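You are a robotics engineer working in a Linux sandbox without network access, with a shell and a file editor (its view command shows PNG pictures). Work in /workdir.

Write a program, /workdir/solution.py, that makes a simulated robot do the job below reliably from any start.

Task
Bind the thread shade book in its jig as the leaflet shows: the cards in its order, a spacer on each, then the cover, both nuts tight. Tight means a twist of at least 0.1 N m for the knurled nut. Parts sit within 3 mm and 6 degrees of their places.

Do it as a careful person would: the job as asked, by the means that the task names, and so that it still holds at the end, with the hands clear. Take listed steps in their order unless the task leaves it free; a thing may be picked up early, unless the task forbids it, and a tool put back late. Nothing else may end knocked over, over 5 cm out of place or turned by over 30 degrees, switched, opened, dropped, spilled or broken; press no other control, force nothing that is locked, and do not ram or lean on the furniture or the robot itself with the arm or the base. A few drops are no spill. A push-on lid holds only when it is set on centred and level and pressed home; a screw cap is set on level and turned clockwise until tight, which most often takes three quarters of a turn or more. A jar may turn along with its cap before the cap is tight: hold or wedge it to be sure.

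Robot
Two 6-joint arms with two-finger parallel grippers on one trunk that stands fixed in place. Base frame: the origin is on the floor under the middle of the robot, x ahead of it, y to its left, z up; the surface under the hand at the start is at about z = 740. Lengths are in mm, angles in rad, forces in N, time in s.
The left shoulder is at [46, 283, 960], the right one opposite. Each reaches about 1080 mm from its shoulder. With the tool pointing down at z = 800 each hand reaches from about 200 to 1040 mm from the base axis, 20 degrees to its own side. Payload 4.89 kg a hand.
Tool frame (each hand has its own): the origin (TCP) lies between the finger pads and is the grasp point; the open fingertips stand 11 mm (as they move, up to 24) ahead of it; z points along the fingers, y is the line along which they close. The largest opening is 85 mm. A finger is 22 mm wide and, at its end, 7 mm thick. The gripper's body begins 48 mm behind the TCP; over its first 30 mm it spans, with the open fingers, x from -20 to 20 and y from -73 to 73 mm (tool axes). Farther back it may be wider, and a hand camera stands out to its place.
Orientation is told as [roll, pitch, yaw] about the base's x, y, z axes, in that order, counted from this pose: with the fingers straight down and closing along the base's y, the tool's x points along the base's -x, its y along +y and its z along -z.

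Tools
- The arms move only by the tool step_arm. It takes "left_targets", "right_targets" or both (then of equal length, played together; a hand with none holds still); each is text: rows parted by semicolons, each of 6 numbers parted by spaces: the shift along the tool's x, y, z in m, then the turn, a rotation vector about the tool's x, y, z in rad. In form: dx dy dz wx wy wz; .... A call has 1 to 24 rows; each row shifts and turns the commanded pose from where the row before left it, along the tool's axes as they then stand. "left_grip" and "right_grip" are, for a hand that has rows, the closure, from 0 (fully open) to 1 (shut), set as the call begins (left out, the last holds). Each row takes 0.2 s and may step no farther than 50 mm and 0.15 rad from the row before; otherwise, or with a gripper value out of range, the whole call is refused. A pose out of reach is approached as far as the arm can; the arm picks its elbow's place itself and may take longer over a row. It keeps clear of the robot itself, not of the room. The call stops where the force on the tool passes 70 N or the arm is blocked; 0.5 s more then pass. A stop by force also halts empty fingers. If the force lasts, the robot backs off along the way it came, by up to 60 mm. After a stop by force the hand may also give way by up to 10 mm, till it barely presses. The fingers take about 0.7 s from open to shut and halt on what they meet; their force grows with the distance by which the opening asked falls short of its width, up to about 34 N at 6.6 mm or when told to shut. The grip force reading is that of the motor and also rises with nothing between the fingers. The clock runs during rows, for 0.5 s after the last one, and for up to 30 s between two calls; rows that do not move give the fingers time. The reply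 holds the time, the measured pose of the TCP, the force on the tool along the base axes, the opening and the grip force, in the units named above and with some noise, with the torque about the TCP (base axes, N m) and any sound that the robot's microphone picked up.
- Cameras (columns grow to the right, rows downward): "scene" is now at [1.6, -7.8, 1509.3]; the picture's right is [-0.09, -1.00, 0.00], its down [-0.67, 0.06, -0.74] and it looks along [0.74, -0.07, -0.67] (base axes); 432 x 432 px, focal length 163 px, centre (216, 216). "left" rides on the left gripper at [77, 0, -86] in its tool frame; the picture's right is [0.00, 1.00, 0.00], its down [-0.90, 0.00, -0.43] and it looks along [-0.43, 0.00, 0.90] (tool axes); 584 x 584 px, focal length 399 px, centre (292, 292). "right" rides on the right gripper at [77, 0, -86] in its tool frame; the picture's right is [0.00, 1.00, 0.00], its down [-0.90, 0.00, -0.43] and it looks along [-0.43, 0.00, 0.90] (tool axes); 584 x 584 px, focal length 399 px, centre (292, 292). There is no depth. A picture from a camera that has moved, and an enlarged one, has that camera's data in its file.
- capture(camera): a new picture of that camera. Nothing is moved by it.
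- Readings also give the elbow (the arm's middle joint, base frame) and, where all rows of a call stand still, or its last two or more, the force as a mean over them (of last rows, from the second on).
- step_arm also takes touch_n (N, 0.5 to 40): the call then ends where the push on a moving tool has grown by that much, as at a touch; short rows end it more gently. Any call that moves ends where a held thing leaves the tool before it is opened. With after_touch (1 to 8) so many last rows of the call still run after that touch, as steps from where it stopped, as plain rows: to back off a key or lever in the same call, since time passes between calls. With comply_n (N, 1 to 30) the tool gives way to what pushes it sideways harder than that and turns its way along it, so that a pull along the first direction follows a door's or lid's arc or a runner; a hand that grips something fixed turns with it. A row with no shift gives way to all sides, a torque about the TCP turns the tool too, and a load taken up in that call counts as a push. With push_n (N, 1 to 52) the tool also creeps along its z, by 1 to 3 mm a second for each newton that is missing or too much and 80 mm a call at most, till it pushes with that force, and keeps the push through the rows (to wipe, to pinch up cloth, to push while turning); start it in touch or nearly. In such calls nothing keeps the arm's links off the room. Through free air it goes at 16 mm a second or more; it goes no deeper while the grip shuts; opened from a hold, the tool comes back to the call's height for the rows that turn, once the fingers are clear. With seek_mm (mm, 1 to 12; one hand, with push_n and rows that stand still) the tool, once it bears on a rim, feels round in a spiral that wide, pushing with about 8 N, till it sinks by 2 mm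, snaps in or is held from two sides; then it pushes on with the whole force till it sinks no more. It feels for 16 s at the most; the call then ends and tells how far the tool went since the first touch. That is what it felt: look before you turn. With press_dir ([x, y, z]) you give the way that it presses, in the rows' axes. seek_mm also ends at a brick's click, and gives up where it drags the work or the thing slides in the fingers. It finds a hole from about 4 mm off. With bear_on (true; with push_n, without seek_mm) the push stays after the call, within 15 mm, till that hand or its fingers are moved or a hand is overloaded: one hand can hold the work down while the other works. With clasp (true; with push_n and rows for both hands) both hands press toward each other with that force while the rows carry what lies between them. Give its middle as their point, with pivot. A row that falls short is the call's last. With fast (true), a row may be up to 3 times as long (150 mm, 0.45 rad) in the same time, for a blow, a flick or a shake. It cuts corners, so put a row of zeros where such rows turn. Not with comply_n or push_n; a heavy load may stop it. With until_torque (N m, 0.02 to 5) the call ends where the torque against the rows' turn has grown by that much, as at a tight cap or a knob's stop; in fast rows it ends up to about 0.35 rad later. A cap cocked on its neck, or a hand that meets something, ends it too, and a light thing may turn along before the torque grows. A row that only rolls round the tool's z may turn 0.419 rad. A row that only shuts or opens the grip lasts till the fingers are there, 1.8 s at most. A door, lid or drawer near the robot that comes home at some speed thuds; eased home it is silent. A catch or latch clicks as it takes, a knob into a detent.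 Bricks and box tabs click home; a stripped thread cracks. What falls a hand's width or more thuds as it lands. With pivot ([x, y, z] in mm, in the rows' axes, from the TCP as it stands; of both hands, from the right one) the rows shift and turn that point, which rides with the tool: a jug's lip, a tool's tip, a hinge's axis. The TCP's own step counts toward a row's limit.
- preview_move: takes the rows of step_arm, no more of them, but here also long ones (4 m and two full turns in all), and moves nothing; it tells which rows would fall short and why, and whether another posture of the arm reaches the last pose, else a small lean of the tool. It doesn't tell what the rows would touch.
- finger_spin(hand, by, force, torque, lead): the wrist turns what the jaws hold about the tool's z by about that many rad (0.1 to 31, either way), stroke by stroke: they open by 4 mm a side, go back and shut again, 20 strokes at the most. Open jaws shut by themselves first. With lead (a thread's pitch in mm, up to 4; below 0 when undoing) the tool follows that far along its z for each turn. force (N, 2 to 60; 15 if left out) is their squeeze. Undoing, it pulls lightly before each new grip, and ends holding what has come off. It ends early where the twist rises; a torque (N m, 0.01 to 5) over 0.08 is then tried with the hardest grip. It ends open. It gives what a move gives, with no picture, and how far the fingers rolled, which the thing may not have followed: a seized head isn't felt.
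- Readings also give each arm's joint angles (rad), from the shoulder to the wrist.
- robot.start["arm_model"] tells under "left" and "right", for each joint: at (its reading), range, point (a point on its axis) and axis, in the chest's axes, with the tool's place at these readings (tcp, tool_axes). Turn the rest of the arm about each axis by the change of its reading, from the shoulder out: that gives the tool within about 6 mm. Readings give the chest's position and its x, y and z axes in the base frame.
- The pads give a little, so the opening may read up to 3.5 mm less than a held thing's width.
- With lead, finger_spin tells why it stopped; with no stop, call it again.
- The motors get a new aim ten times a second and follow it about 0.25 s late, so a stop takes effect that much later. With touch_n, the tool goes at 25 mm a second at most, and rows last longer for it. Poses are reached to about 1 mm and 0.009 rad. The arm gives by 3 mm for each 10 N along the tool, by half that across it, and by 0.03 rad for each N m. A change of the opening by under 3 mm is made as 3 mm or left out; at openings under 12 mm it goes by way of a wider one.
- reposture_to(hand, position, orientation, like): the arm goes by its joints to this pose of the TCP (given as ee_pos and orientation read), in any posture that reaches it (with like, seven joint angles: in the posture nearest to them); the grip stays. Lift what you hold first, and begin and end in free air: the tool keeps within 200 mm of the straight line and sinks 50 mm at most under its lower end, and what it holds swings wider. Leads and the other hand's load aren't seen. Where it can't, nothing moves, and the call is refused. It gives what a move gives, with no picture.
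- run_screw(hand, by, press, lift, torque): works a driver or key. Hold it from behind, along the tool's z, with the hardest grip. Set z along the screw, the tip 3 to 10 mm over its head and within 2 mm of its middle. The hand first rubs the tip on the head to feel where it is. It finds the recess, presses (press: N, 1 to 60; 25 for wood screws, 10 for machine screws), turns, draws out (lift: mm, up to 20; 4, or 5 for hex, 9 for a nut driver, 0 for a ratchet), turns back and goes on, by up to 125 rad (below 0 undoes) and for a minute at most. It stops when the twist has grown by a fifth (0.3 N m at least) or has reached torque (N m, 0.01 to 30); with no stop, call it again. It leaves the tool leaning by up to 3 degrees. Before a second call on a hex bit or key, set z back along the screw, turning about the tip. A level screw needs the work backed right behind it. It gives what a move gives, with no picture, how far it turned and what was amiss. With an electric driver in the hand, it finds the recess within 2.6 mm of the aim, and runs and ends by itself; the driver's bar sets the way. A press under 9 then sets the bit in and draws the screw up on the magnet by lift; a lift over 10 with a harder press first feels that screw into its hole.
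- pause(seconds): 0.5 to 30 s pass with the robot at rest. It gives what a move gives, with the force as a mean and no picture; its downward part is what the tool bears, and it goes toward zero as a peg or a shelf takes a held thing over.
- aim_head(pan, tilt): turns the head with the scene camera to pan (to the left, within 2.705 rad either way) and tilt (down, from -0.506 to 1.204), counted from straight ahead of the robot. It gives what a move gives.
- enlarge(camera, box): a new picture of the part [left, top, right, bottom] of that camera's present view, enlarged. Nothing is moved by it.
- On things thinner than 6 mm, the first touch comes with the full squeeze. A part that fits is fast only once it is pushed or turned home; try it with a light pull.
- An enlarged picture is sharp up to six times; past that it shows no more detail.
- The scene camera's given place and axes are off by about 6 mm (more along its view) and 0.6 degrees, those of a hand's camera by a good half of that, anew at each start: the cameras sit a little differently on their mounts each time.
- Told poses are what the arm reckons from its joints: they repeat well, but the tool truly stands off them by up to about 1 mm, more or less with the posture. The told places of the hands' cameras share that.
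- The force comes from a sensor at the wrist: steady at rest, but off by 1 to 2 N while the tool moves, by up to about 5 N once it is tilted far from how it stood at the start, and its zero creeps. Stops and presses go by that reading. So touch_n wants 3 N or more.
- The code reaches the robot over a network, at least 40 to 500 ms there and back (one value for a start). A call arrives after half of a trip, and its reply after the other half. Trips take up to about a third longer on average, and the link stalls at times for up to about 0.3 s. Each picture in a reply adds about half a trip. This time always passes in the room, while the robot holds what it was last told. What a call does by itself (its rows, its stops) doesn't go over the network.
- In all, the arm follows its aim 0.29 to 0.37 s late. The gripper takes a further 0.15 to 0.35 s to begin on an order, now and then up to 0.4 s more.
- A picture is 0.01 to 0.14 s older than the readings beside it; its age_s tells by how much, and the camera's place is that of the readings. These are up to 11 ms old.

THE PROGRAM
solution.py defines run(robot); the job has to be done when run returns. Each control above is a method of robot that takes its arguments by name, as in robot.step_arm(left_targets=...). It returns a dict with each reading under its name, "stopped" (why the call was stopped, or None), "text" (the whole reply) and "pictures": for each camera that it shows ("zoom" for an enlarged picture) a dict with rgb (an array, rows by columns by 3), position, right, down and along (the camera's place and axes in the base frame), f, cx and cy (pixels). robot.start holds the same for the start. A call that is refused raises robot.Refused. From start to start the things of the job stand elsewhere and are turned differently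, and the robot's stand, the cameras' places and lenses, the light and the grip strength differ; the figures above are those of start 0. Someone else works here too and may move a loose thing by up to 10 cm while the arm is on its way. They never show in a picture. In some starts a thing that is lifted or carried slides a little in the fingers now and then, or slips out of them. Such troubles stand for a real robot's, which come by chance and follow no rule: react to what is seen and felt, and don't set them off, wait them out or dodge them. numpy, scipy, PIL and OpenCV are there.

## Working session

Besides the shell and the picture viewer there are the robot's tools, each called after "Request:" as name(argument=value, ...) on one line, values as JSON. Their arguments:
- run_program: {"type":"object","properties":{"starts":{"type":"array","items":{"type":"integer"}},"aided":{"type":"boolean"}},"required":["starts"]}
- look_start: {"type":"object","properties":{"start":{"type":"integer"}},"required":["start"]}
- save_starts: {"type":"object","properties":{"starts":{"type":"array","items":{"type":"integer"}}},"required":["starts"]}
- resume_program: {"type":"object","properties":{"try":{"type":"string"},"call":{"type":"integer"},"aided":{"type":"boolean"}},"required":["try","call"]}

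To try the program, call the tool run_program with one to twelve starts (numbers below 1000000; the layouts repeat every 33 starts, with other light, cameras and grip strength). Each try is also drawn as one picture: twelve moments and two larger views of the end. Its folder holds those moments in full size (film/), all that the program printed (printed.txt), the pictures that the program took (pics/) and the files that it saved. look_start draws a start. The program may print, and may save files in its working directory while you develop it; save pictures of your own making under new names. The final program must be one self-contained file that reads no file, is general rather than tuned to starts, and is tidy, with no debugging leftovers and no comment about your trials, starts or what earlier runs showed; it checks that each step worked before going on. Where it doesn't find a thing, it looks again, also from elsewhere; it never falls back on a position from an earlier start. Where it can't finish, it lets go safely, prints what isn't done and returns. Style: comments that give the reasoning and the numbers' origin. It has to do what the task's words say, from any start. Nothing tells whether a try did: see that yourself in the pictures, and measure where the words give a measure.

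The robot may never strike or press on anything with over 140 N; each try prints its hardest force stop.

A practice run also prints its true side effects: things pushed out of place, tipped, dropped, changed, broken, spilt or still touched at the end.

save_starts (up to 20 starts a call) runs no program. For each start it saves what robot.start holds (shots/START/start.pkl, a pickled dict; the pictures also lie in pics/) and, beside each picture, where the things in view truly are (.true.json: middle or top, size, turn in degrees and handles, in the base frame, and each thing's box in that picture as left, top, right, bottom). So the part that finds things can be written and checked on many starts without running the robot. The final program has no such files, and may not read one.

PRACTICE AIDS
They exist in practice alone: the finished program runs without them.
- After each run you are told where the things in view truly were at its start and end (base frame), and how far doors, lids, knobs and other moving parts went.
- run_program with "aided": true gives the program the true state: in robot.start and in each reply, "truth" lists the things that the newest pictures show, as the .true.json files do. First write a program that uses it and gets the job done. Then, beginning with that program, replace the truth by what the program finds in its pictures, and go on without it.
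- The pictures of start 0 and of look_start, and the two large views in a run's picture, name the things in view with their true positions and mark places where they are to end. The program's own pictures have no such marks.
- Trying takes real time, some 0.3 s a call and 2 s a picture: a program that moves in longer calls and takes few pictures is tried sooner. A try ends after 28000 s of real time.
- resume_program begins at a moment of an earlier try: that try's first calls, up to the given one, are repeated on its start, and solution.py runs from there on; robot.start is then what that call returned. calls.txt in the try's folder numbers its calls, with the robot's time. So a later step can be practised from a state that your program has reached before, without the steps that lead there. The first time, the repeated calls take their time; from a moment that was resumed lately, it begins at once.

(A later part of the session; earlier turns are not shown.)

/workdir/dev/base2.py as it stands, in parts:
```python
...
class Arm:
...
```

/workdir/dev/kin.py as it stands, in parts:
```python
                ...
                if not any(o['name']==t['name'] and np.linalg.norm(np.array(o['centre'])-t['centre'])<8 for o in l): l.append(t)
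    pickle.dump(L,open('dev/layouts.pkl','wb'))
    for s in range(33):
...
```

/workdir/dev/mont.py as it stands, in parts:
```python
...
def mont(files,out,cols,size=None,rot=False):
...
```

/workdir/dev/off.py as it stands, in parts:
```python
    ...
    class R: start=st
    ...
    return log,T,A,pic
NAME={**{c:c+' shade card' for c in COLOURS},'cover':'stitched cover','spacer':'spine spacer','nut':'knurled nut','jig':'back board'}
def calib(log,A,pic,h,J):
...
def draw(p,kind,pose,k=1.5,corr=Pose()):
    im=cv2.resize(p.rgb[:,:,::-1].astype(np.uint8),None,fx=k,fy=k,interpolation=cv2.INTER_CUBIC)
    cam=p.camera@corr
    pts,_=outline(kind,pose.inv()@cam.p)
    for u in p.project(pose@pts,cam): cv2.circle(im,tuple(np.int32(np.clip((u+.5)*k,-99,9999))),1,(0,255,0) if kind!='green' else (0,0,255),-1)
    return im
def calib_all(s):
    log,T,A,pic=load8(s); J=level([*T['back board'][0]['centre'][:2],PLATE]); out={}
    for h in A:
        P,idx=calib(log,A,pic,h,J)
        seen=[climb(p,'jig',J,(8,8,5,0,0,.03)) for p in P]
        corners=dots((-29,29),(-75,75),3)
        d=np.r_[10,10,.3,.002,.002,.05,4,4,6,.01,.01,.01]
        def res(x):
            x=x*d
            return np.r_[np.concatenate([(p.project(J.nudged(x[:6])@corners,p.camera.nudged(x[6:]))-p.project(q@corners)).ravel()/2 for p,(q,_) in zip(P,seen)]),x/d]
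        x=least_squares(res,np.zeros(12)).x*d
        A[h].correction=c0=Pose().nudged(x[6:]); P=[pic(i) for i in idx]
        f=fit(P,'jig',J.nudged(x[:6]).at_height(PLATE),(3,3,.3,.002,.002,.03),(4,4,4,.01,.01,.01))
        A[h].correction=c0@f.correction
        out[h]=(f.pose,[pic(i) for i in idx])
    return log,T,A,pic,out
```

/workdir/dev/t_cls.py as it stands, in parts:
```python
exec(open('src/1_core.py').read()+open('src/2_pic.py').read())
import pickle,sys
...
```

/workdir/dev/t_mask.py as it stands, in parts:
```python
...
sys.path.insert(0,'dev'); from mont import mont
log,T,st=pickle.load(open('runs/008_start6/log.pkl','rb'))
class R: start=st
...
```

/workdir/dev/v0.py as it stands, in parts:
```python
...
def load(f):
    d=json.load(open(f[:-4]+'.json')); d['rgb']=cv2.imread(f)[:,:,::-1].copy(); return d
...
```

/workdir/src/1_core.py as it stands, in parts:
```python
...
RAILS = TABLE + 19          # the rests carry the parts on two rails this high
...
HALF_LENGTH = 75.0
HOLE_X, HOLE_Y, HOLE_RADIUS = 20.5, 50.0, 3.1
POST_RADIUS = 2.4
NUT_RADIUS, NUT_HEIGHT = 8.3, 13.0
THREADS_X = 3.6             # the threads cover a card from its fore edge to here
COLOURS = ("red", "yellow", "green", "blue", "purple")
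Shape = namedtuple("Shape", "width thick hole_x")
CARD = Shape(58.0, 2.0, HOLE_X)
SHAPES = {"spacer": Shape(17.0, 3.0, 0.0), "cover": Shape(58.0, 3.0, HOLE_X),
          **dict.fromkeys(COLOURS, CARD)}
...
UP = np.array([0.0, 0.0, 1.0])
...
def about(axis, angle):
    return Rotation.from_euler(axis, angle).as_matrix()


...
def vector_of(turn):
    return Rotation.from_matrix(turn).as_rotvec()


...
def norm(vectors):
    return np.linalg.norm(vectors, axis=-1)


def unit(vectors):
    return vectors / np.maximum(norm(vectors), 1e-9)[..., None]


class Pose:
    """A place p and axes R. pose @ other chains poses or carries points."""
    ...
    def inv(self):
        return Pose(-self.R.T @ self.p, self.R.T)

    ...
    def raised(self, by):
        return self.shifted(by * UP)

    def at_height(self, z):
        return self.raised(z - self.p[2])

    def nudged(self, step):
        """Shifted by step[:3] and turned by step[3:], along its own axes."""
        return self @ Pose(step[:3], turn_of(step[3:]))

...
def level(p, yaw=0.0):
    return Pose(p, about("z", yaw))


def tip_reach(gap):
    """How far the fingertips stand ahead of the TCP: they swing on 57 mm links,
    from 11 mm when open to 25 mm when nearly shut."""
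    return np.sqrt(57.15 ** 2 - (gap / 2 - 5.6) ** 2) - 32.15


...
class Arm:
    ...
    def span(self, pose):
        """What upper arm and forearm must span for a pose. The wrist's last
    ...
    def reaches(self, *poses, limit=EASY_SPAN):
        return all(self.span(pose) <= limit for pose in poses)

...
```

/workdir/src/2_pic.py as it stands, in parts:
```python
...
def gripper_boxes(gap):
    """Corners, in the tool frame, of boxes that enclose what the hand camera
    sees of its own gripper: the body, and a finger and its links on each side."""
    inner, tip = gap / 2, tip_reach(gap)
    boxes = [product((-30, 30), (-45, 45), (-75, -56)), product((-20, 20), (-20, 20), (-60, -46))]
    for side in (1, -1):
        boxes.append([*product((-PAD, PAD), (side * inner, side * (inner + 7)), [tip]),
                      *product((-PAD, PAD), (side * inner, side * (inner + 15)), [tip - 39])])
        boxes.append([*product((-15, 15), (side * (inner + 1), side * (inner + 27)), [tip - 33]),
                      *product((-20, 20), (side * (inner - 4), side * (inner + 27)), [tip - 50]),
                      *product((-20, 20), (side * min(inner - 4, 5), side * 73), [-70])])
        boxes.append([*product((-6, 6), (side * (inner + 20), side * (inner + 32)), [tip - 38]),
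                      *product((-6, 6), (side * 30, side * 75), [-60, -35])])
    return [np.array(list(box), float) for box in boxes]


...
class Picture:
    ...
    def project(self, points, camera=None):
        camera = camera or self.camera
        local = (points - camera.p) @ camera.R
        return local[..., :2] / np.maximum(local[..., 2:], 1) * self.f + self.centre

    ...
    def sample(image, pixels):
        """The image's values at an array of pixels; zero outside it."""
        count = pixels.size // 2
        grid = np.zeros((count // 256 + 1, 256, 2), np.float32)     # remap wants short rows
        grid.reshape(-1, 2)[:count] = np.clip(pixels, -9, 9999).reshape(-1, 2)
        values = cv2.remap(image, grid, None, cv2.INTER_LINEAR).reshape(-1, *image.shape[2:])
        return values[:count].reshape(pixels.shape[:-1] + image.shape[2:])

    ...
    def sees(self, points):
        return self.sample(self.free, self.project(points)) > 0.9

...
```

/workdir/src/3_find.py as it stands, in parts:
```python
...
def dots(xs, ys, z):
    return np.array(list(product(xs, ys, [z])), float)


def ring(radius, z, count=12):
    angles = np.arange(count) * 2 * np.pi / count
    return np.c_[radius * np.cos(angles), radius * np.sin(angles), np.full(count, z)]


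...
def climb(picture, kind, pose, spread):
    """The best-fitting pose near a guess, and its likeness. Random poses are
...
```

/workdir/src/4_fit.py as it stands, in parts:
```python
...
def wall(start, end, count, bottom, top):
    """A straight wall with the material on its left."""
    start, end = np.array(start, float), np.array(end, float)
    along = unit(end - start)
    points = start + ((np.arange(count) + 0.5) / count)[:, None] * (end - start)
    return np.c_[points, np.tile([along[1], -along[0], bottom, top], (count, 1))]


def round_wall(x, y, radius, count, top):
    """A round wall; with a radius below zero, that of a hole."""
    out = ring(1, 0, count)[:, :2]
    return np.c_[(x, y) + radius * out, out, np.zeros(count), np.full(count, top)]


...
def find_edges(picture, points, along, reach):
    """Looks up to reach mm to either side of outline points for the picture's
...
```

View /tmp/m.png

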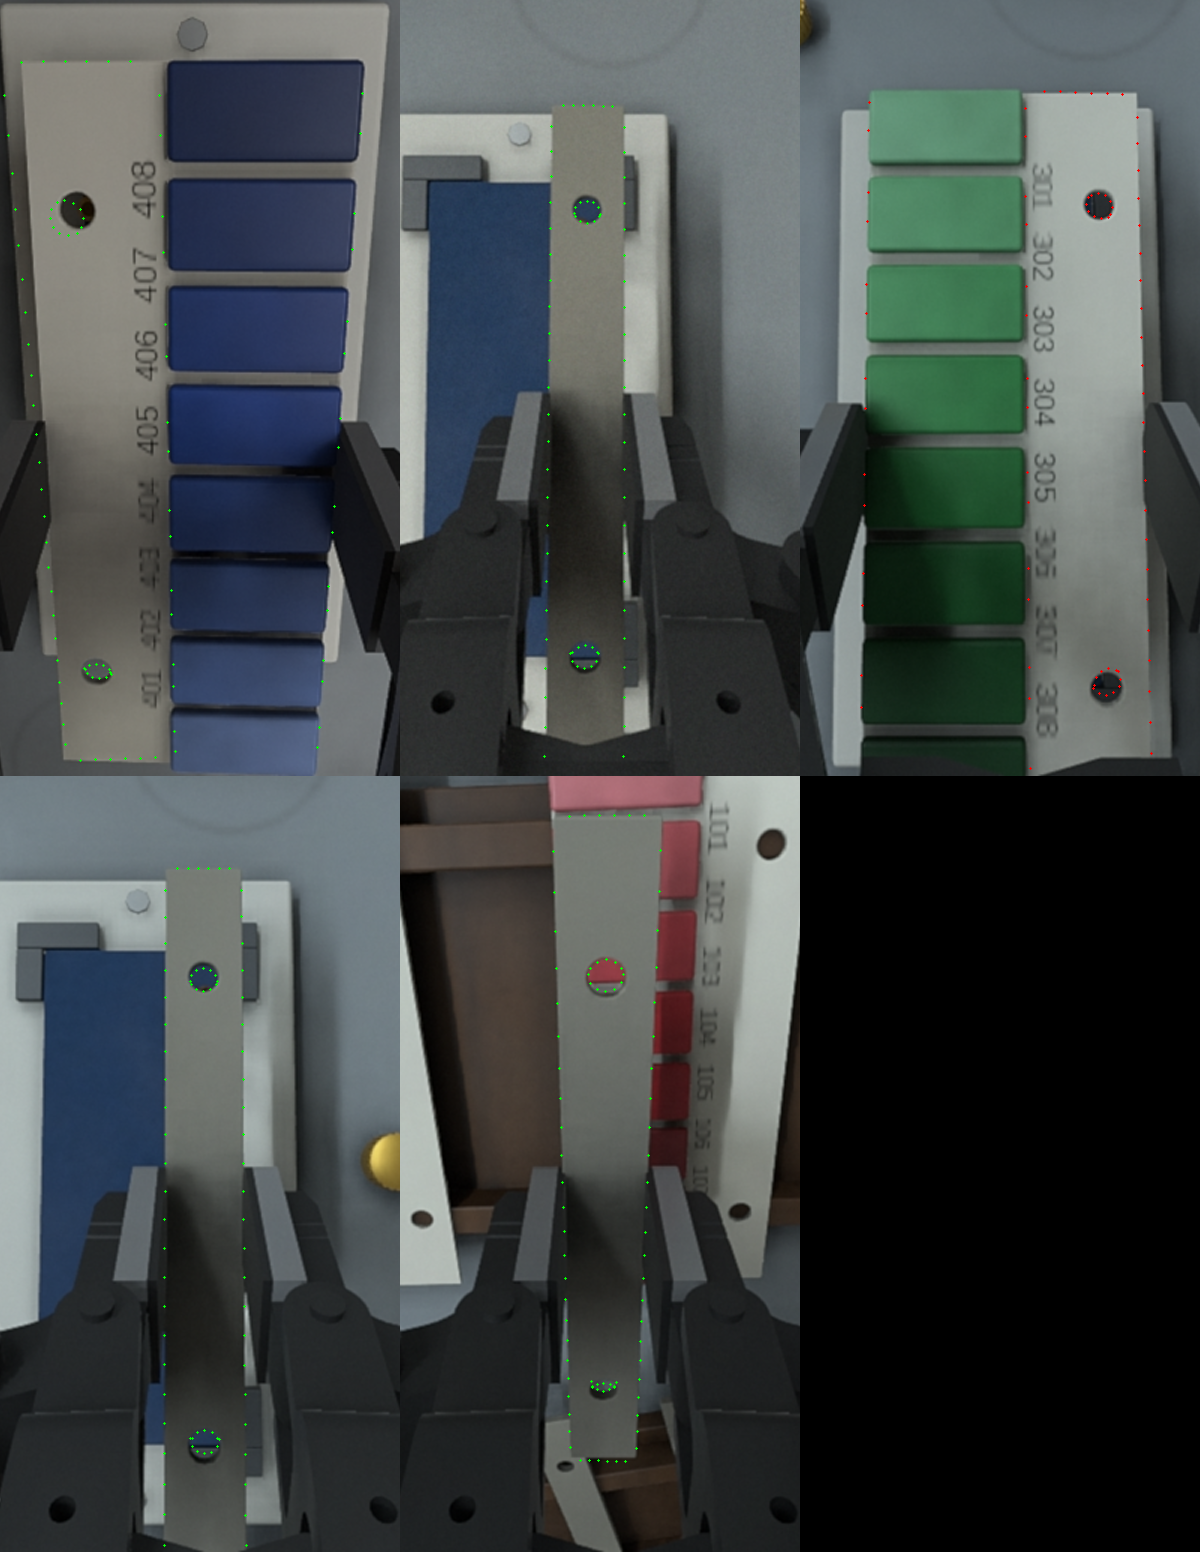

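```bash
cd /workdir; cat > dev/t_pmodel.py <<'E'
exec(open('dev/off.py').read())
D=pickle.load(open('/tmp/parts.pkl','rb'))
class PP(Picture):
    def __init__(s,d): s.rgb=d['rgb'].astype(np.float32); s.f=d['f']; s.centre=d['c']; s.camera=Pose(*d['cam']); s.free=d['free'].astype(np.float32)
D=[(k,PP(d),Pose(*q)) for k,d,q in D]
M0=dict(hx=20.5,hr=3.2,cw=29,cl=75,sw=8.5,sl=75,ti=3.6,tf=29,tt=5,tb=0,tw=8,tp=19,shx=0,vw=29,vl=75)
names=list(M0)
def walls(kind,m):
    x,y,th,hx={'spacer':(m['sw'],m['sl'],3,m['shx']),'cover':(m['vw'],m['vl'],3,m['hx'])}.get(kind,(m['cw'],m['cl'],2,m['hx']))
    bare=7 if kind in COLOURS else 1.5-x
    W=[wall((x,2-y),(x,y-2),24,0,th),wall((x-1.5,y),(bare,y),6,0,th),wall((bare,-y),(x-1.5,-y),6,0,th),*(round_wall(hx,e,-m['hr'],12,th) for e in(-50,50))]
    if kind not in COLOURS: return np.vstack(W+[wall((-x,y-2),(-x,2-y),24,0,th)])
    for k in np.arange(8)-3.5:
        c=k*m['tp']
        W+=[wall((m['ti'],c-5),(m['ti'],c+5),2,th,m['tt']),wall((-m['tf'],c+5),(-m['tf'],c-5),2,m['tb'],m['tt']),wall((-2,c+m['tw']),(-24,c+m['tw']),2,m['tt'],m['tt']),wall((-24,c-m['tw']),(-2,c-m['tw']),2,m['tt'],m['tt'])]
    return np.vstack(W)
def pts(kind,m,eye):
    x,y,ox,oy,b,t=walls(kind,m).T; facing=(eye[0]-x)*ox+(eye[1]-y)*oy>0
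    use=~facing|(kind in COLOURS)&(abs(ox)>.99)
    return np.c_[x,y,np.where(facing,b,t)],np.c_[-oy,ox,0*x],use
# priors: on the rails level at 759; in the hand no roll
D=[(k,p,q,abs(q.p[2]-RAILS)<4) for k,p,q in D]
D=[(k,p,level(q.p,q.yaw).at_height(RAILS) if on else q,on) for k,p,q,on in D]
x=np.zeros(len(names)+6*len(D))
for reach in (2,1.5,1,.7,.7):
    m={n:M0[n]+v for n,v in zip(names,x)}; obs=[]
    for i,(k,p,q,on) in enumerate(D):
        Q=q.nudged(x[len(names)+6*i:][:6]); eye=Q.inv()@p.camera.p; P,al,use=pts(k,m,eye); e,n,ok=find_edges(p,Q@P,al@Q.R.T,reach); obs.append((eye,e,n,ok&use))
    def res(x):
        m={n:M0[n]+v for n,v in zip(names,x)}; r=[]
        for i,((k,p,q,on),(eye,e,n,ok)) in enumerate(zip(D,obs)):
            y=x[len(names)+6*i:][:6]; Q=q.nudged(y); d=((p.project(Q@pts(k,m,eye)[0])-e)*n).sum(1)[ok]
            r.append(np.sign(d)*np.sqrt(np.log1p((d/.7)**2))*.7/.3)
            r.append(y/np.r_[3,3,.6,.005,.005,.03] if on else np.r_[y[:4]/np.r_[3,3,3,.1],Q.R[2,0]/.007,y[5]/.03])
        return np.r_[np.concatenate(r),x[:len(names)]]
    from scipy.sparse import lil_matrix
    n=len(res(x)); S=lil_matrix((n,len(x))); S[:,:len(names)]=1; o=0
    for i,ob in enumerate(obs): l=ob[3].sum()+6; S[o:o+l,len(names)+6*i:len(names)+6*i+6]=1; o+=l
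    sol=least_squares(res,x,jac_sparsity=S,x_scale=np.r_[[1]*len(names),np.tile([1,1,1,.01,.01,.01],len(D))],max_nfev=12); x=sol.x
print({n:round(M0[n]+v,2) for n,v in zip(names,x.tolist())},np.median(abs(sol.fun))*.3)
Y=x[len(names):].reshape(-1,6)
for kk in('cover','spacer','blue','green'): print(kk,'z on rails',np.array([y[2] for y,d in zip(Y,D) if d[3] and d[0]==kk]))
E
python3 dev/t_pmodel.py
```

```text
{'hx': 20.37, 'hr': 3.29, 'cw': 28.96, 'cl': 74.93, 'sw': 8.52, 'sl': 74.79, 'ti': 3.82, 'tf': 28.96, 'tt': 4.2, 'tb': 0.0, 'tw': 8.16, 'tp': 18.98, 'shx': -0.14, 'vw': 28.99, 'vl': 74.83} 0.12614898437317726
cover z on rails [0.82 1.02 1.32 0.31]
spacer z on rails [-0.29  0.07 -1.1  -0.52 -0.42  0.27 -0.83]
blue z on rails [-0.29 -0.24  0.28 -0.06 -0.51 -0.15]
green z on rails [-0.22 -0.35  0.22]
```

```bash
cd /workdir; python3 - <<'E'
s=open('src/1_core.py').read()
s=s.replace("HOLE_X, HOLE_Y, HOLE_RADIUS = 20.5, 50.0, 3.1","HOLE_X, HOLE_Y, HOLE_RADIUS = 20.4, 50.0, 3.3")
s=s.replace("THREADS_X = 3.6             # the threads cover a card from its fore edge to here","THREADS_X, THREADS_TOP = 3.8, 4.2   # eight blocks of thread run from a card's fore edge to this x")
s=s.replace('"cover": Shape(58.0, 3.0, HOLE_X)','"cover": Shape(58.0, 4.0, HOLE_X)')
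open('src/1_core.py','w').write(s)
E
cat > src/4_fit.py <<'E'
# ---- Measuring things by their edges ----------------------------------------
# A thing's walls are rows of x, y, the outward direction (two numbers), bottom,
# top and a flag for the walls of holes.

def wall(start, end, count, bottom, top):
    """A straight wall with the material on its left."""
    start, end = np.array(start, float), np.array(end, float)
    along = unit(end - start)
    points = start + ((np.arange(count) + 0.5) / count)[:, None] * (end - start)
    return np.c_[points, np.tile([along[1], -along[0], bottom, top, 0], (count, 1))]


def round_wall(x, y, radius, count, top):
    """A round wall; with a radius below zero, that of a hole."""
    out = ring(1, 0, count)[:, :2]
    return np.c_[(x, y) + radius * out, out, np.tile([0, top, radius < 0], (count, 1))]


def part_walls(kind):
    width, thick, hole_x = SHAPES[kind]
    x, y = width / 2, HALF_LENGTH - 0.15
    bare = THREADS_X + 3 if kind in COLOURS else 1.5 - x    # where the bare ends begin
    walls = [wall((x, 2 - y), (x, y - 2), 20, 0, thick),
             wall((x - 1.5, y), (bare, y), 8, 0, thick), wall((bare, -y), (x - 1.5, -y), 8, 0, thick),
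             *(round_wall(hole_x, end, -HOLE_RADIUS, 20, thick) for end in (-HOLE_Y, HOLE_Y))]
    if kind not in COLOURS:
        return np.vstack(walls + [wall((-x, y - 2), (-x, 2 - y), 20, 0, thick)])
    for middle in np.arange(-66.5, 67, 19):
        low, high = middle - 8.15, middle + 8.15
        walls += [wall((THREADS_X, low), (THREADS_X, high), 2, thick, THREADS_TOP),
                  wall((-x, high), (-x, low), 2, 0, THREADS_TOP),
                  wall((0, high), (-x, high), 1, thick, THREADS_TOP),
                  wall((-x, low), (0, low), 1, thick, THREADS_TOP)]
    return np.vstack(walls)


WALLS = {
    **{kind: part_walls(kind) for kind in SHAPES},
    "nut": round_wall(0, 0, NUT_RADIUS, 32, NUT_HEIGHT),
    # The back board's long sides, and its ends between the jig's corner brackets.
    "jig": np.vstack([wall((29 * s, -56 * s), (29 * s, 56 * s), 20, 1.2, 3.3) for s in (1, -1)]
                     + [wall((10 * s, 74.8 * s), (-10 * s, 74.8 * s), 8, 1.2, 3.3) for s in (1, -1)]),
}


def outline(kind, eye):
    """Points on a thing's outline as seen from an eye in its frame, the
    outline's direction there, and whether they belong to a hole or post.

    A wall that faces the eye ends at its bottom edge, any other at its top
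    edge. Where much of a facing wall shows, its two edges are easily mixed up,
    so it is left out.
    """
    x, y, out_x, out_y, bottom, top, key = WALLS[kind].T
    shown = ((eye[0] - x) * out_x + (eye[1] - y) * out_y) / max(eye[2], 1) * (top - bottom)
    keep = shown < (np.inf if kind == "jig" else 0.6)
    points = np.c_[x, y, np.where(shown > 0, bottom, top)][keep]
    along, key = np.c_[-out_y, out_x, 0 * x][keep], key[keep] > 0
    if kind == "jig":
        for foot, side in product(dots([HOLE_X], (-HOLE_Y, HOLE_Y), 0), (1, -1)):
            flank = foot + side * POST_RADIUS * unit(np.cross(UP, eye - foot))
            points = np.r_[points, flank + np.outer(np.linspace(6, 37, 8), UP)]
            along, key = np.r_[along, np.tile(UP, (8, 1))], np.r_[key, [True] * 8]
    return points, along, key


def find_edges(picture, points, along, reach):
    """Looks up to reach mm to either side of outline points for the picture's
    edge. Returns its pixels, its normals, and where one was found."""
    pixels = picture.project(points)
    tangent = unit(picture.project(points + 0.1 * along) - pixels)
    normal = tangent[:, ::-1] * (1, -1)
    reach = np.clip(reach * picture.f / norm(points - picture.camera.p), 1.5, 20)[:, None]
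    offsets = np.arange(-reach.max() - 3, reach.max() + 3, 0.5)
    lines = pixels[:, None] + offsets[:, None] * normal[:, None]
    profile = sum(picture.sample(picture.rgb, lines + k * tangent[:, None]) for k in (-1, 0, 1)) / 3
    slope = 2 * norm(gaussian_filter1d(profile, 1.5, axis=1, order=1))      # grey levels a pixel
    peak = (slope >= np.roll(slope, 1, 1)) & (slope >= np.roll(slope, -1, 1)) & (slope > 2.5)
    merit = (peak * np.sqrt(slope) * np.exp(-(offsets / reach) ** 2) * (abs(offsets) <= reach)
             * (picture.sample(picture.free, lines) > 0.9))
    best, rows = merit.argmax(1).clip(1, len(offsets) - 2), np.arange(len(points))
    before, at, after = (slope[rows, best + k] for k in (-1, 0, 1))
    offset = offsets[best] + 0.25 * (before - after) / np.minimum(before - 2 * at + after, -1e-6)
    return pixels + offset[:, None] * normal, normal, merit[rows, best] > 0


Fit = namedtuple("Fit", "pose share correction")


def fit(pictures, kind, guess, doubt, start=None, reach=3.0):
    """Fits a thing's outline to the edges in pictures of one camera.

    doubt is the guess's standard deviation along and about its own axes; with
    six more numbers, the camera's place on its mount is fitted too. The share
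    tells how much of the visible outline lies within a pixel of an edge; holes
    or posts make up half of it.
    """
    steps = np.zeros(len(doubt)) if start is None else start    # in units of doubt

    def state(steps):
        change = np.r_[steps * doubt, np.zeros(12 - len(doubt))]
        return guess.nudged(change[:6]), Pose().nudged(change[6:])

    def misses(steps):
        pose, correction = state(steps)
        return np.concatenate([((picture.project(pose @ points, picture.camera @ correction) - edge)
                                * normal).sum(1) for picture, points, edge, normal in matches])

    def cost(steps):
        miss = misses(steps)
        return np.r_[np.sign(miss) * np.sqrt(np.log1p((miss / soft) ** 2)) * soft / 0.3, steps]

    for reach in np.geomspace(reach, 0.7, 5):
        pose, correction = state(steps)
        matches, keys, visible = [], [], []
        for picture in pictures:
            seen = copy(picture)
            seen.camera = picture.camera @ correction
            points, along, key = outline(kind, pose.inv() @ seen.camera.p)
            edge, normal, found = find_edges(seen, pose @ points, along @ pose.R.T, reach)
            matches.append((picture, points[found], edge[found], normal[found]))
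            keys += list(key[found])
            visible += list(key[seen.sees(pose @ points) | found])
        soft = reach        # misses over this many pixels count less and less
        steps = least_squares(cost, steps, max_nfev=6).x
    met = np.array(keys, bool)[abs(misses(steps)) < 1]
    shares = [(met == key).sum() / max(visible.count(key), 8) for key in set(WALLS[kind][:, 6]) | {kind == "jig"}]
    pose, correction = state(steps)
    return Fit(pose, np.mean(shares), correction)


def measure(picture, kind, guess, doubt, tries=25):
    """The best fit round a guess. It starts from the guess, then from where
    the colours put the thing, then at random, till one explains the edges."""
    doubt, random = np.array(doubt), np.random.default_rng(0)
    best = fit([picture], kind, guess, doubt, reach=2)
    for attempt in range(tries):
        if best.share > 0.88:
            break
        start = random.normal(size=6)
        if attempt == 0:
            step = guess.inv() @ climb(picture, kind, guess, 1.5 * doubt)[0]
            start = np.r_[step.p, vector_of(step.R)] / doubt
        best = max(best, fit([picture], kind, guess, doubt, start), key=lambda result: result.share)
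    return best


E
python3 - <<'E'
s=open('/workdir/dev/off.py').read()
s=s.replace("(3,3,.3,.002,.002,.03),(4,4,4,.01,.01,.01))","np.r_[3,3,.3,.002,.002,.03,4,4,4,.01,.01,.01])").replace("pts,_=outline","pts,_,_=outline")
open('/workdir/dev/off.py','w').write(s)
E
cat > dev/t_part.py <<'E'
exec(open('dev/off.py').read())
ims=[]; rng=np.random.default_rng(1)
for s in (1,5,6,7,11,25):
    log,T,A,pic,out=calib_all(s)
    for i in range(12,len(log),2):
        tag,h=log[i][:2]; kind=[k for k,v in NAME.items() if v==tag[4:]][0]; p=pic(i)
        t=min(T[tag[4:]],key=lambda t:t['centre'][0]); X=level([*t['centre'][:2],RAILS],np.radians(t['yaw']+90))
        f=measure(p,kind,X,(2,2,1,.01,.01,.03))
        p2=pic(i+1)
        if p2.gap>5 and f.share>.7:
            exp=p2.tool@p.tool.raised(-60).inv()@f.pose; D=np.array((1,4,2.5,.08,.015,.015)); t0=time.time()
            f2=measure(p2,kind,exp,D); d=exp.inv()@f2.pose; dt=time.time()-t0
            H=dots([SHAPES[kind].hole_x],(-50,50),0); errs=[]
            for k in range(6):
                f3=measure(p2,kind,f2.pose.nudged(D*rng.normal(size=6)),D); errs.append(abs(f3.pose@H-f2.pose@H)[:,:2].max())
            print(f"{s} {kind:6s} pre {f.share:.2f} held d {d.p} r {np.round(vector_of(d.R)*1e3)} sh {f2.share:.2f} {dt:.1f}s",np.round(errs,1))
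            if s in(6,) and i in (12,14,16,18,20) or s==1 and i in(14,):
                im=draw(p2,kind,f2.pose); c,_=cv2.findContours(cv2.resize(p2.free,None,fx=1.5,fy=1.5).astype(np.uint8),cv2.RETR_LIST,cv2.CHAIN_APPROX_NONE); cv2.drawContours(im,c,-1,(0,255,255),1); ims.append(im[100:,250:650])
mont(ims,'/tmp/m.png',3)
E
python3 dev/t_part.py | sed 's/  */ /g'
```

```text
1 blue pre 0.99 held d [-2.36 0.03 -0.12] r [-3. 12. 1.] sh 0.96 0.2s [0. 0. 0. 0. 0. 0.]
1 green pre 0.96 held d [ 0.64 0.91 -0.01] r [ 3. 98. 1.] sh 0.91 0.2s [0.2 0.2 0. 0.2 0. 0. ]
1 spacer pre 0.97 held d [-0.58 -0.25 0.62] r [ 8. 7. -1.] sh 0.93 0.2s [0. 0. 0. 0. 0. 0.]
1 spacer pre 0.96 held d [-0.2 -0.21 -1.01] r [-12. -10. -6.] sh 0.90 0.0s [0.2 0.2 0.2 0.1 0.1 0. ]
5 blue pre 0.99 held d [ 0.03 -0.04 0.01] r [ 0. 2. -1.] sh 1.00 0.1s [0. 0. 0. 0. 0. 0.]
5 green pre 0.99 held d [-2.07 0.78 -0.14] r [ 2. -11. -5.] sh 0.91 0.2s [0. 0. 1.4 0. 0. 0. ]
5 spacer pre 0.93 held d [-2.03 0.24 2.14] r [-14. -3. -6.] sh 0.89 0.4s [0. 0. 0. 0.3 0.1 0.3]
5 spacer pre 0.93 held d [-0.18 0.31 -0.46] r [ -5. -13. -1.] sh 0.90 0.0s [0. 0. 0. 1.4 0. 0. ]
6 blue pre 1.00 held d [-5.15 -0.14 -0.85] r [-15. 60. -4.] sh 0.78 1.2s [1.3 1.3 1.3 1.3 1.3 1.6]
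6 green pre 0.98 held d [-0.42 0.23 1.52] r [-32. 12. 10.] sh 0.83 1.2s [0.2 0.2 0.9 0.9 0.2 0.2]
6 spacer pre 0.93 held d [-0.67 0.03 0.34] r [20. -3. 1.] sh 0.96 0.0s [0.1 0.1 0. 0. 0. 0. ]
6 spacer pre 0.96 held d [-0.57 0.06 -1.11] r [-15. -12. -3.] sh 0.91 0.4s [0.1 1.2 0.1 0. 0. 0.1]
7 blue pre 0.98 held d [-1.71 -0.65 -0.05] r [-6. 3. -1.] sh 0.96 0.1s [0. 0. 0. 0. 1.6 0. ]
11 blue pre 0.99 held d [-0.85 -0.33 -0.68] r [4. 9. 2.] sh 0.95 0.0s [0. 0. 0. 0. 0. 0.]
25 blue pre 1.00 held d [ 0.28 -0.01 -0.18] r [-4. 5. 2.] sh 0.98 0.0s [0. 0. 0. 1.1 0. 0. ]
```

View /tmp/m.png

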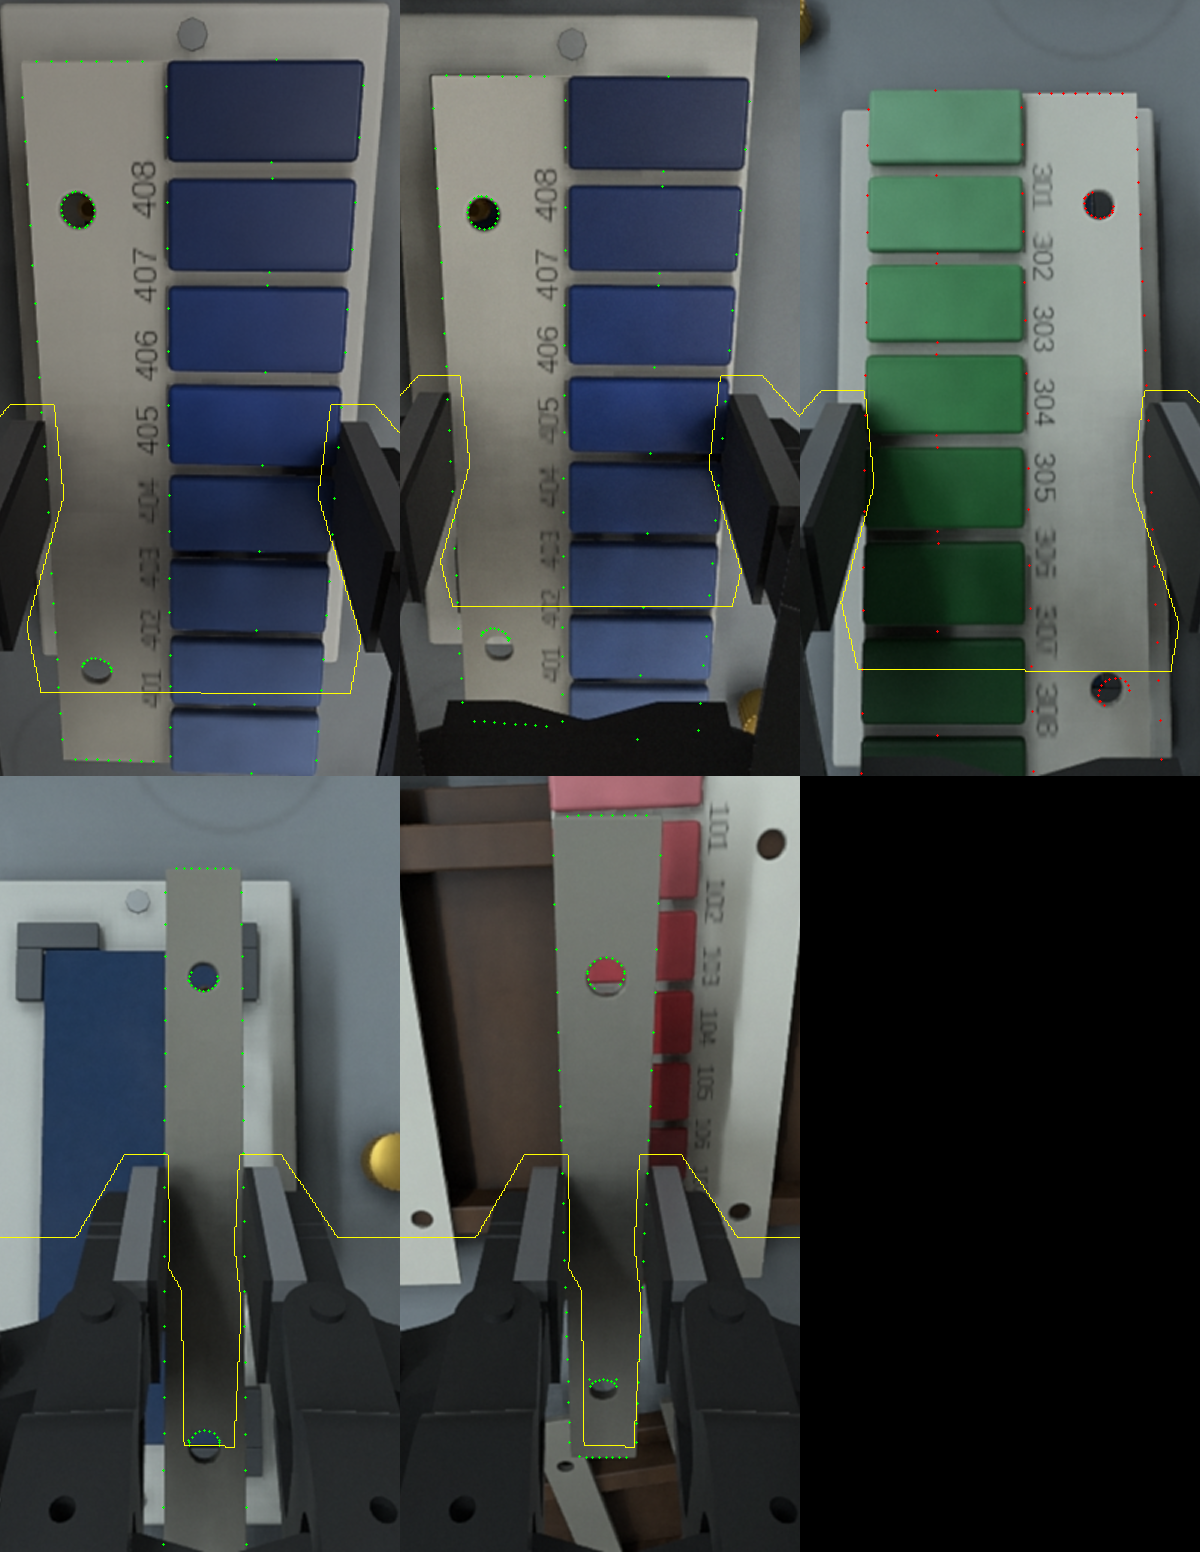

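```bash
cd /workdir; python3 - <<'E'
s=open('src/2_pic.py').read()
s=s.replace("product((-30, 30), (-45, 45), (-75, -56)), product((-20, 20), (-20, 20), (-60, -46))]","product((-30, 30), (-45, 45), (-75, -60.5))]")
s=s.replace("*product((-20, 20), (side * min(inner - 4, 5), side * 73), [-70])","*product((-20, 20), (side * min(inner, 5), side * 73), [-70])").replace("(side * (inner - 4), side * (inner + 27)), [tip - 50]","(side * inner, side * (inner + 27)), [tip - 50]")
open('src/2_pic.py','w').write(s)
E
sed -i 's/D=np.array((1,4,2.5,.08,.015,.015))/D=np.array((1,4,2.5,.08,.04,.015))/' dev/t_part.py; python3 dev/t_part.py | sed 's/  */ /g'
cat > dev/t_plan.py <<'E'
exec(open('dev/off.py').read())
L=pickle.load(open('dev/layouts.pkl','rb'))
st=pickle.load(open('runs/008_start6/log.pkl','rb'))[2]
class R: start=st
A={h:Arm(R,h) for h in('left','right')}
def grasp_on(kind,side,lean,offset,depth=4):
    R=about('x',-side*lean)@about('z',side*np.pi/2)@FINGERS_DOWN
    return Pose((0,side*offset,-depth+PAD*np.sin(lean))-R[:,2]*tip_reach(SHAPES[kind].width),R)
for s,T in L.items():
    g=lambda n:[t for t in T if t['name']==n]
    J=level([*g('back board')[0]['centre'][:2],PLATE]); msg=f"{s:2d} J{J.p[0]:.0f},{J.p[1]:4.0f} "
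    for kind in ('red','purple','yellow','cover','spacer'):
        t=max(g(NAME[kind]),key=lambda t:t['centre'][0]); X=level([*t['centre'][:2],RAILS],np.radians(t['yaw']+90))
        a=A['left' if kind in('yellow','cover') else 'right']; seat=J@Pose((HOLE_X-SHAPES[kind].hole_x,0,3))
        best=None
        for d in range(0,200,5):
            for lean in range(0,46,5):
                G=grasp_on(kind,a.sign,np.radians(lean),10)
                if a.reaches(X@Pose((-d,0,0))@G,(X@Pose((-d,0,0))@G).raised(50),seat@G,(seat@G).raised(55)): best=(d,lean); break
            if best: break
        msg+=f" {kind[:3]}{best}".replace(', ',',')
    for t in g('knurled nut'):
        P=Pose([*t['centre'][:2],767],FINGERS_DOWN); msg+=f" n({t['centre'][0]:.0f},{t['centre'][1]:.0f}):{A['left'].span(P):.0f}"
    print(msg)
E
python3 dev/t_plan.py
```

```text
1 blue pre 0.99 held d [-2.36 0.02 -0.06] r [-0. 14. 1.] sh 0.96 0.2s [0. 0. 0. 0. 0. 0.]
1 green pre 0.97 held d [ 0.24 0.36 -0.6 ] r [ 1. -7. 1.] sh 0.96 0.1s [0. 0. 0. 0. 0. 0.]
1 spacer pre 0.96 held d [-0.48 -0.19 0.16] r [12. -9. 0.] sh 0.93 0.1s [0. 0. 0.2 0.2 0. 0.1]
1 spacer pre 0.96 held d [-0.2 -0.21 -1.02] r [-13. -5. -6.] sh 0.87 1.2s [0. 0. 0. 0.5 0.5 0. ]
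5 blue pre 0.99 held d [ 0.03 -0.05 0.08] r [ 3. 3. -1.] sh 0.97 0.1s [0. 0. 0. 0. 0. 0.]
5 green pre 0.99 held d [-2.08 0.78 -0.12] r [ 2. -11. -5.] sh 0.91 0.3s [0. 0. 1.9 0. 0. 0. ]
5 spacer pre 0.93 held d [-1.88 0.22 1.69] r [ -7. -17. -4.] sh 0.90 0.2s [0.1 0. 0. 0. 0.1 0. ]
5 spacer pre 0.93 held d [-0.11 0.31 -0.44] r [ -5. -20. -0.] sh 0.89 0.0s [0. 0. 0. 1.4 0. 0. ]
6 blue pre 1.00 held d [-4.51 0.32 -1.04] r [-19. 25. -20.] sh 0.63 1.4s [2.8 2.8 2.8 2.8 2.7 2.8]
6 green pre 0.98 held d [-0.99 0.23 -0.33] r [-4. -2. 1.] sh 0.91 0.0s [0. 0. 0. 0. 0. 0.]
6 spacer pre 0.93 held d [-0.71 -0.01 0.28] r [22. 10. 1.] sh 0.95 0.0s [0. 0.1 0. 0. 0. 0. ]
6 spacer pre 0.96 held d [-0.52 0.05 -1.13] r [-17. -16. -2.] sh 0.93 0.0s [0. 0.7 0. 0. 0. 0. ]
7 blue pre 0.98 held d [-1.71 -0.67 0.03] r [-3. 7. -1.] sh 0.94 0.0s [0. 0. 0. 0. 0. 0.]
11 blue pre 0.99 held d [-0.85 -0.33 -0.66] r [ 4. 10. 2.] sh 0.96 0.0s [0. 0. 0. 0. 0. 0.]
25 blue pre 1.00 held d [ 0.28 -0.02 -0.16] r [-2. 4. 2.] sh 0.97 0.1s [0. 0. 0. 0. 0. 0.]
 0 J811,  80  red(0,0) pur(0,0) yel(0,20) cov(0,0) spa(30,5) n(959,461):791 n(901,171):768
 1 J861,  30  red(0,15) pur(95,15) yel(0,0) cov(0,0) spa(0,15) n(664,288):506 n(771,11):711
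 2 J861,  80  red(0,15) pur(0,20) yel(0,15) cov(0,0) spa(0,25) n(861,432):692 n(718,520):554
 3 J811, 130  red(0,10) pur(25,40) yel(0,0) cov(0,0) spa(75,25) n(942,333):778 n(808,574):654Traceback (most recent call last):
  File "/workdir/dev/t_plan.py", line 11, in <module>
    J=level([*g('back board')[0]['centre'][:2],PLATE]); msg=f"{s:2d} J{J.p[0]:.0f},{J.p[1]:4.0f} "
              ~~~~~~~~~~~~~~~^^^
IndexError: list index out of range
```

```bash
cd /workdir; sed -i "s/    J=level(\[\*g('back board')/    if not g('back board'): print(s,'no jig'); continue\n    J=level([*g('back board')/; s/        t=max(g(NAME\[kind\])/        if not g(NAME[kind]): continue\n        t=max(g(NAME[kind])/" dev/t_plan.py; python3 dev/t_plan.py | tail -29
```

```text
4 no jig
 5 J811,  80  red(0,0) pur(35,25) yel(0,0) cov(0,0) spa(0,5) n(792,190):657 n(769,458):599
 6 J811,  80  red(0,0) pur(0,25) yel(0,0) cov(0,0) spa(0,5) n(740,213):600 n(892,88):787
 7 J811, -20  red(0,0) pur(30,35) yel(0,0) cov(0,0) spa(85,0) n(756,310):594
 8 J861, 130  red(0,25) pur(0,25) yel(50,0) cov(0,0) spa(0,35) n(967,573):812 n(861,507):696
9 no jig
10 J811,  30  red(0,0) pur(0,0) yel(0,0) cov(0,0) spa(0,0)
11 J811, 180  red(0,20) pur(30,45) yel(0,0) cov(0,0) spa(45,25) n(805,524):642
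12 no jig
13 J811, 130  red(0,10) pur(0,15) yel(0,0) cov(0,0) spa(0,15) n(678,195):546 n(941,538):780
14 no jig
15 J811, -20  red(0,0) pur(0,0) yel(0,0) cov(0,0) spa(0,0) n(1032,156):900 n(706,333):540
16 J811,  80  red(0,0) pur(0,25) yel(0,0) cov(0,0) spa(0,5) n(705,166):582 n(984,205):841
17 no jig
18 no jig
19 J811,  80  red(0,0) pur(0,0) yel(0,0) cov(0,0) spa(0,5) n(914,405):745
20 J811, 130  red(0,10) pur(20,35) yel(0,0) cov(0,0) spa(0,15) n(984,448):816 n(814,252):663
21 J861,  80  red(0,15) pur(0,15) yel(0,0) cov(0,0) spa(0,25) n(1088,296):928 n(828,406):658
22 J811, -20  red(0,0) pur(0,0) yel(10,0) cov(0,0) spa(10,20) n(827,314):664 n(633,355):463
23 J811, 180  red(0,20) pur(65,40) yel(0,0) cov(0,0) spa(0,25) n(894,201):753
24 J811,  30  red(0,0) pur(0,0) yel(0,0) cov(0,0) spa(0,0) n(847,439):678 n(659,412):486
25 J861, 130  red(0,25) pur(0,35) yel(0,0) cov(0,0) spa(0,35) n(753,586):602 n(765,140):648
26 J811,  80  red(0,0) pur(0,10) yel(0,0) cov(0,0) spa(0,5) n(738,410):567
27 J811,  80  red(0,0) pur(0,0) yel(0,15) cov(0,0) spa(0,5) n(849,463):680 n(628,328):462
28 J811, 130  red(0,10) pur(0,10) yel(0,10) cov(0,0) spa(75,15) n(692,435):520 n(828,548):669
29 J811,  80  red(0,0) pur(0,0) yel(0,0) cov(0,0) spa(15,5)
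30 J811, 180  red(0,20) pur(25,45) yel(0,0) cov(0,0) spa(0,25) n(656,375):485 n(1028,488):862
31 no jig
32 J861,  80  red(0,15) pur(10,30) yel(0,0) cov(0,0) spa(35,30) n(680,368):510 n(799,110):692
```

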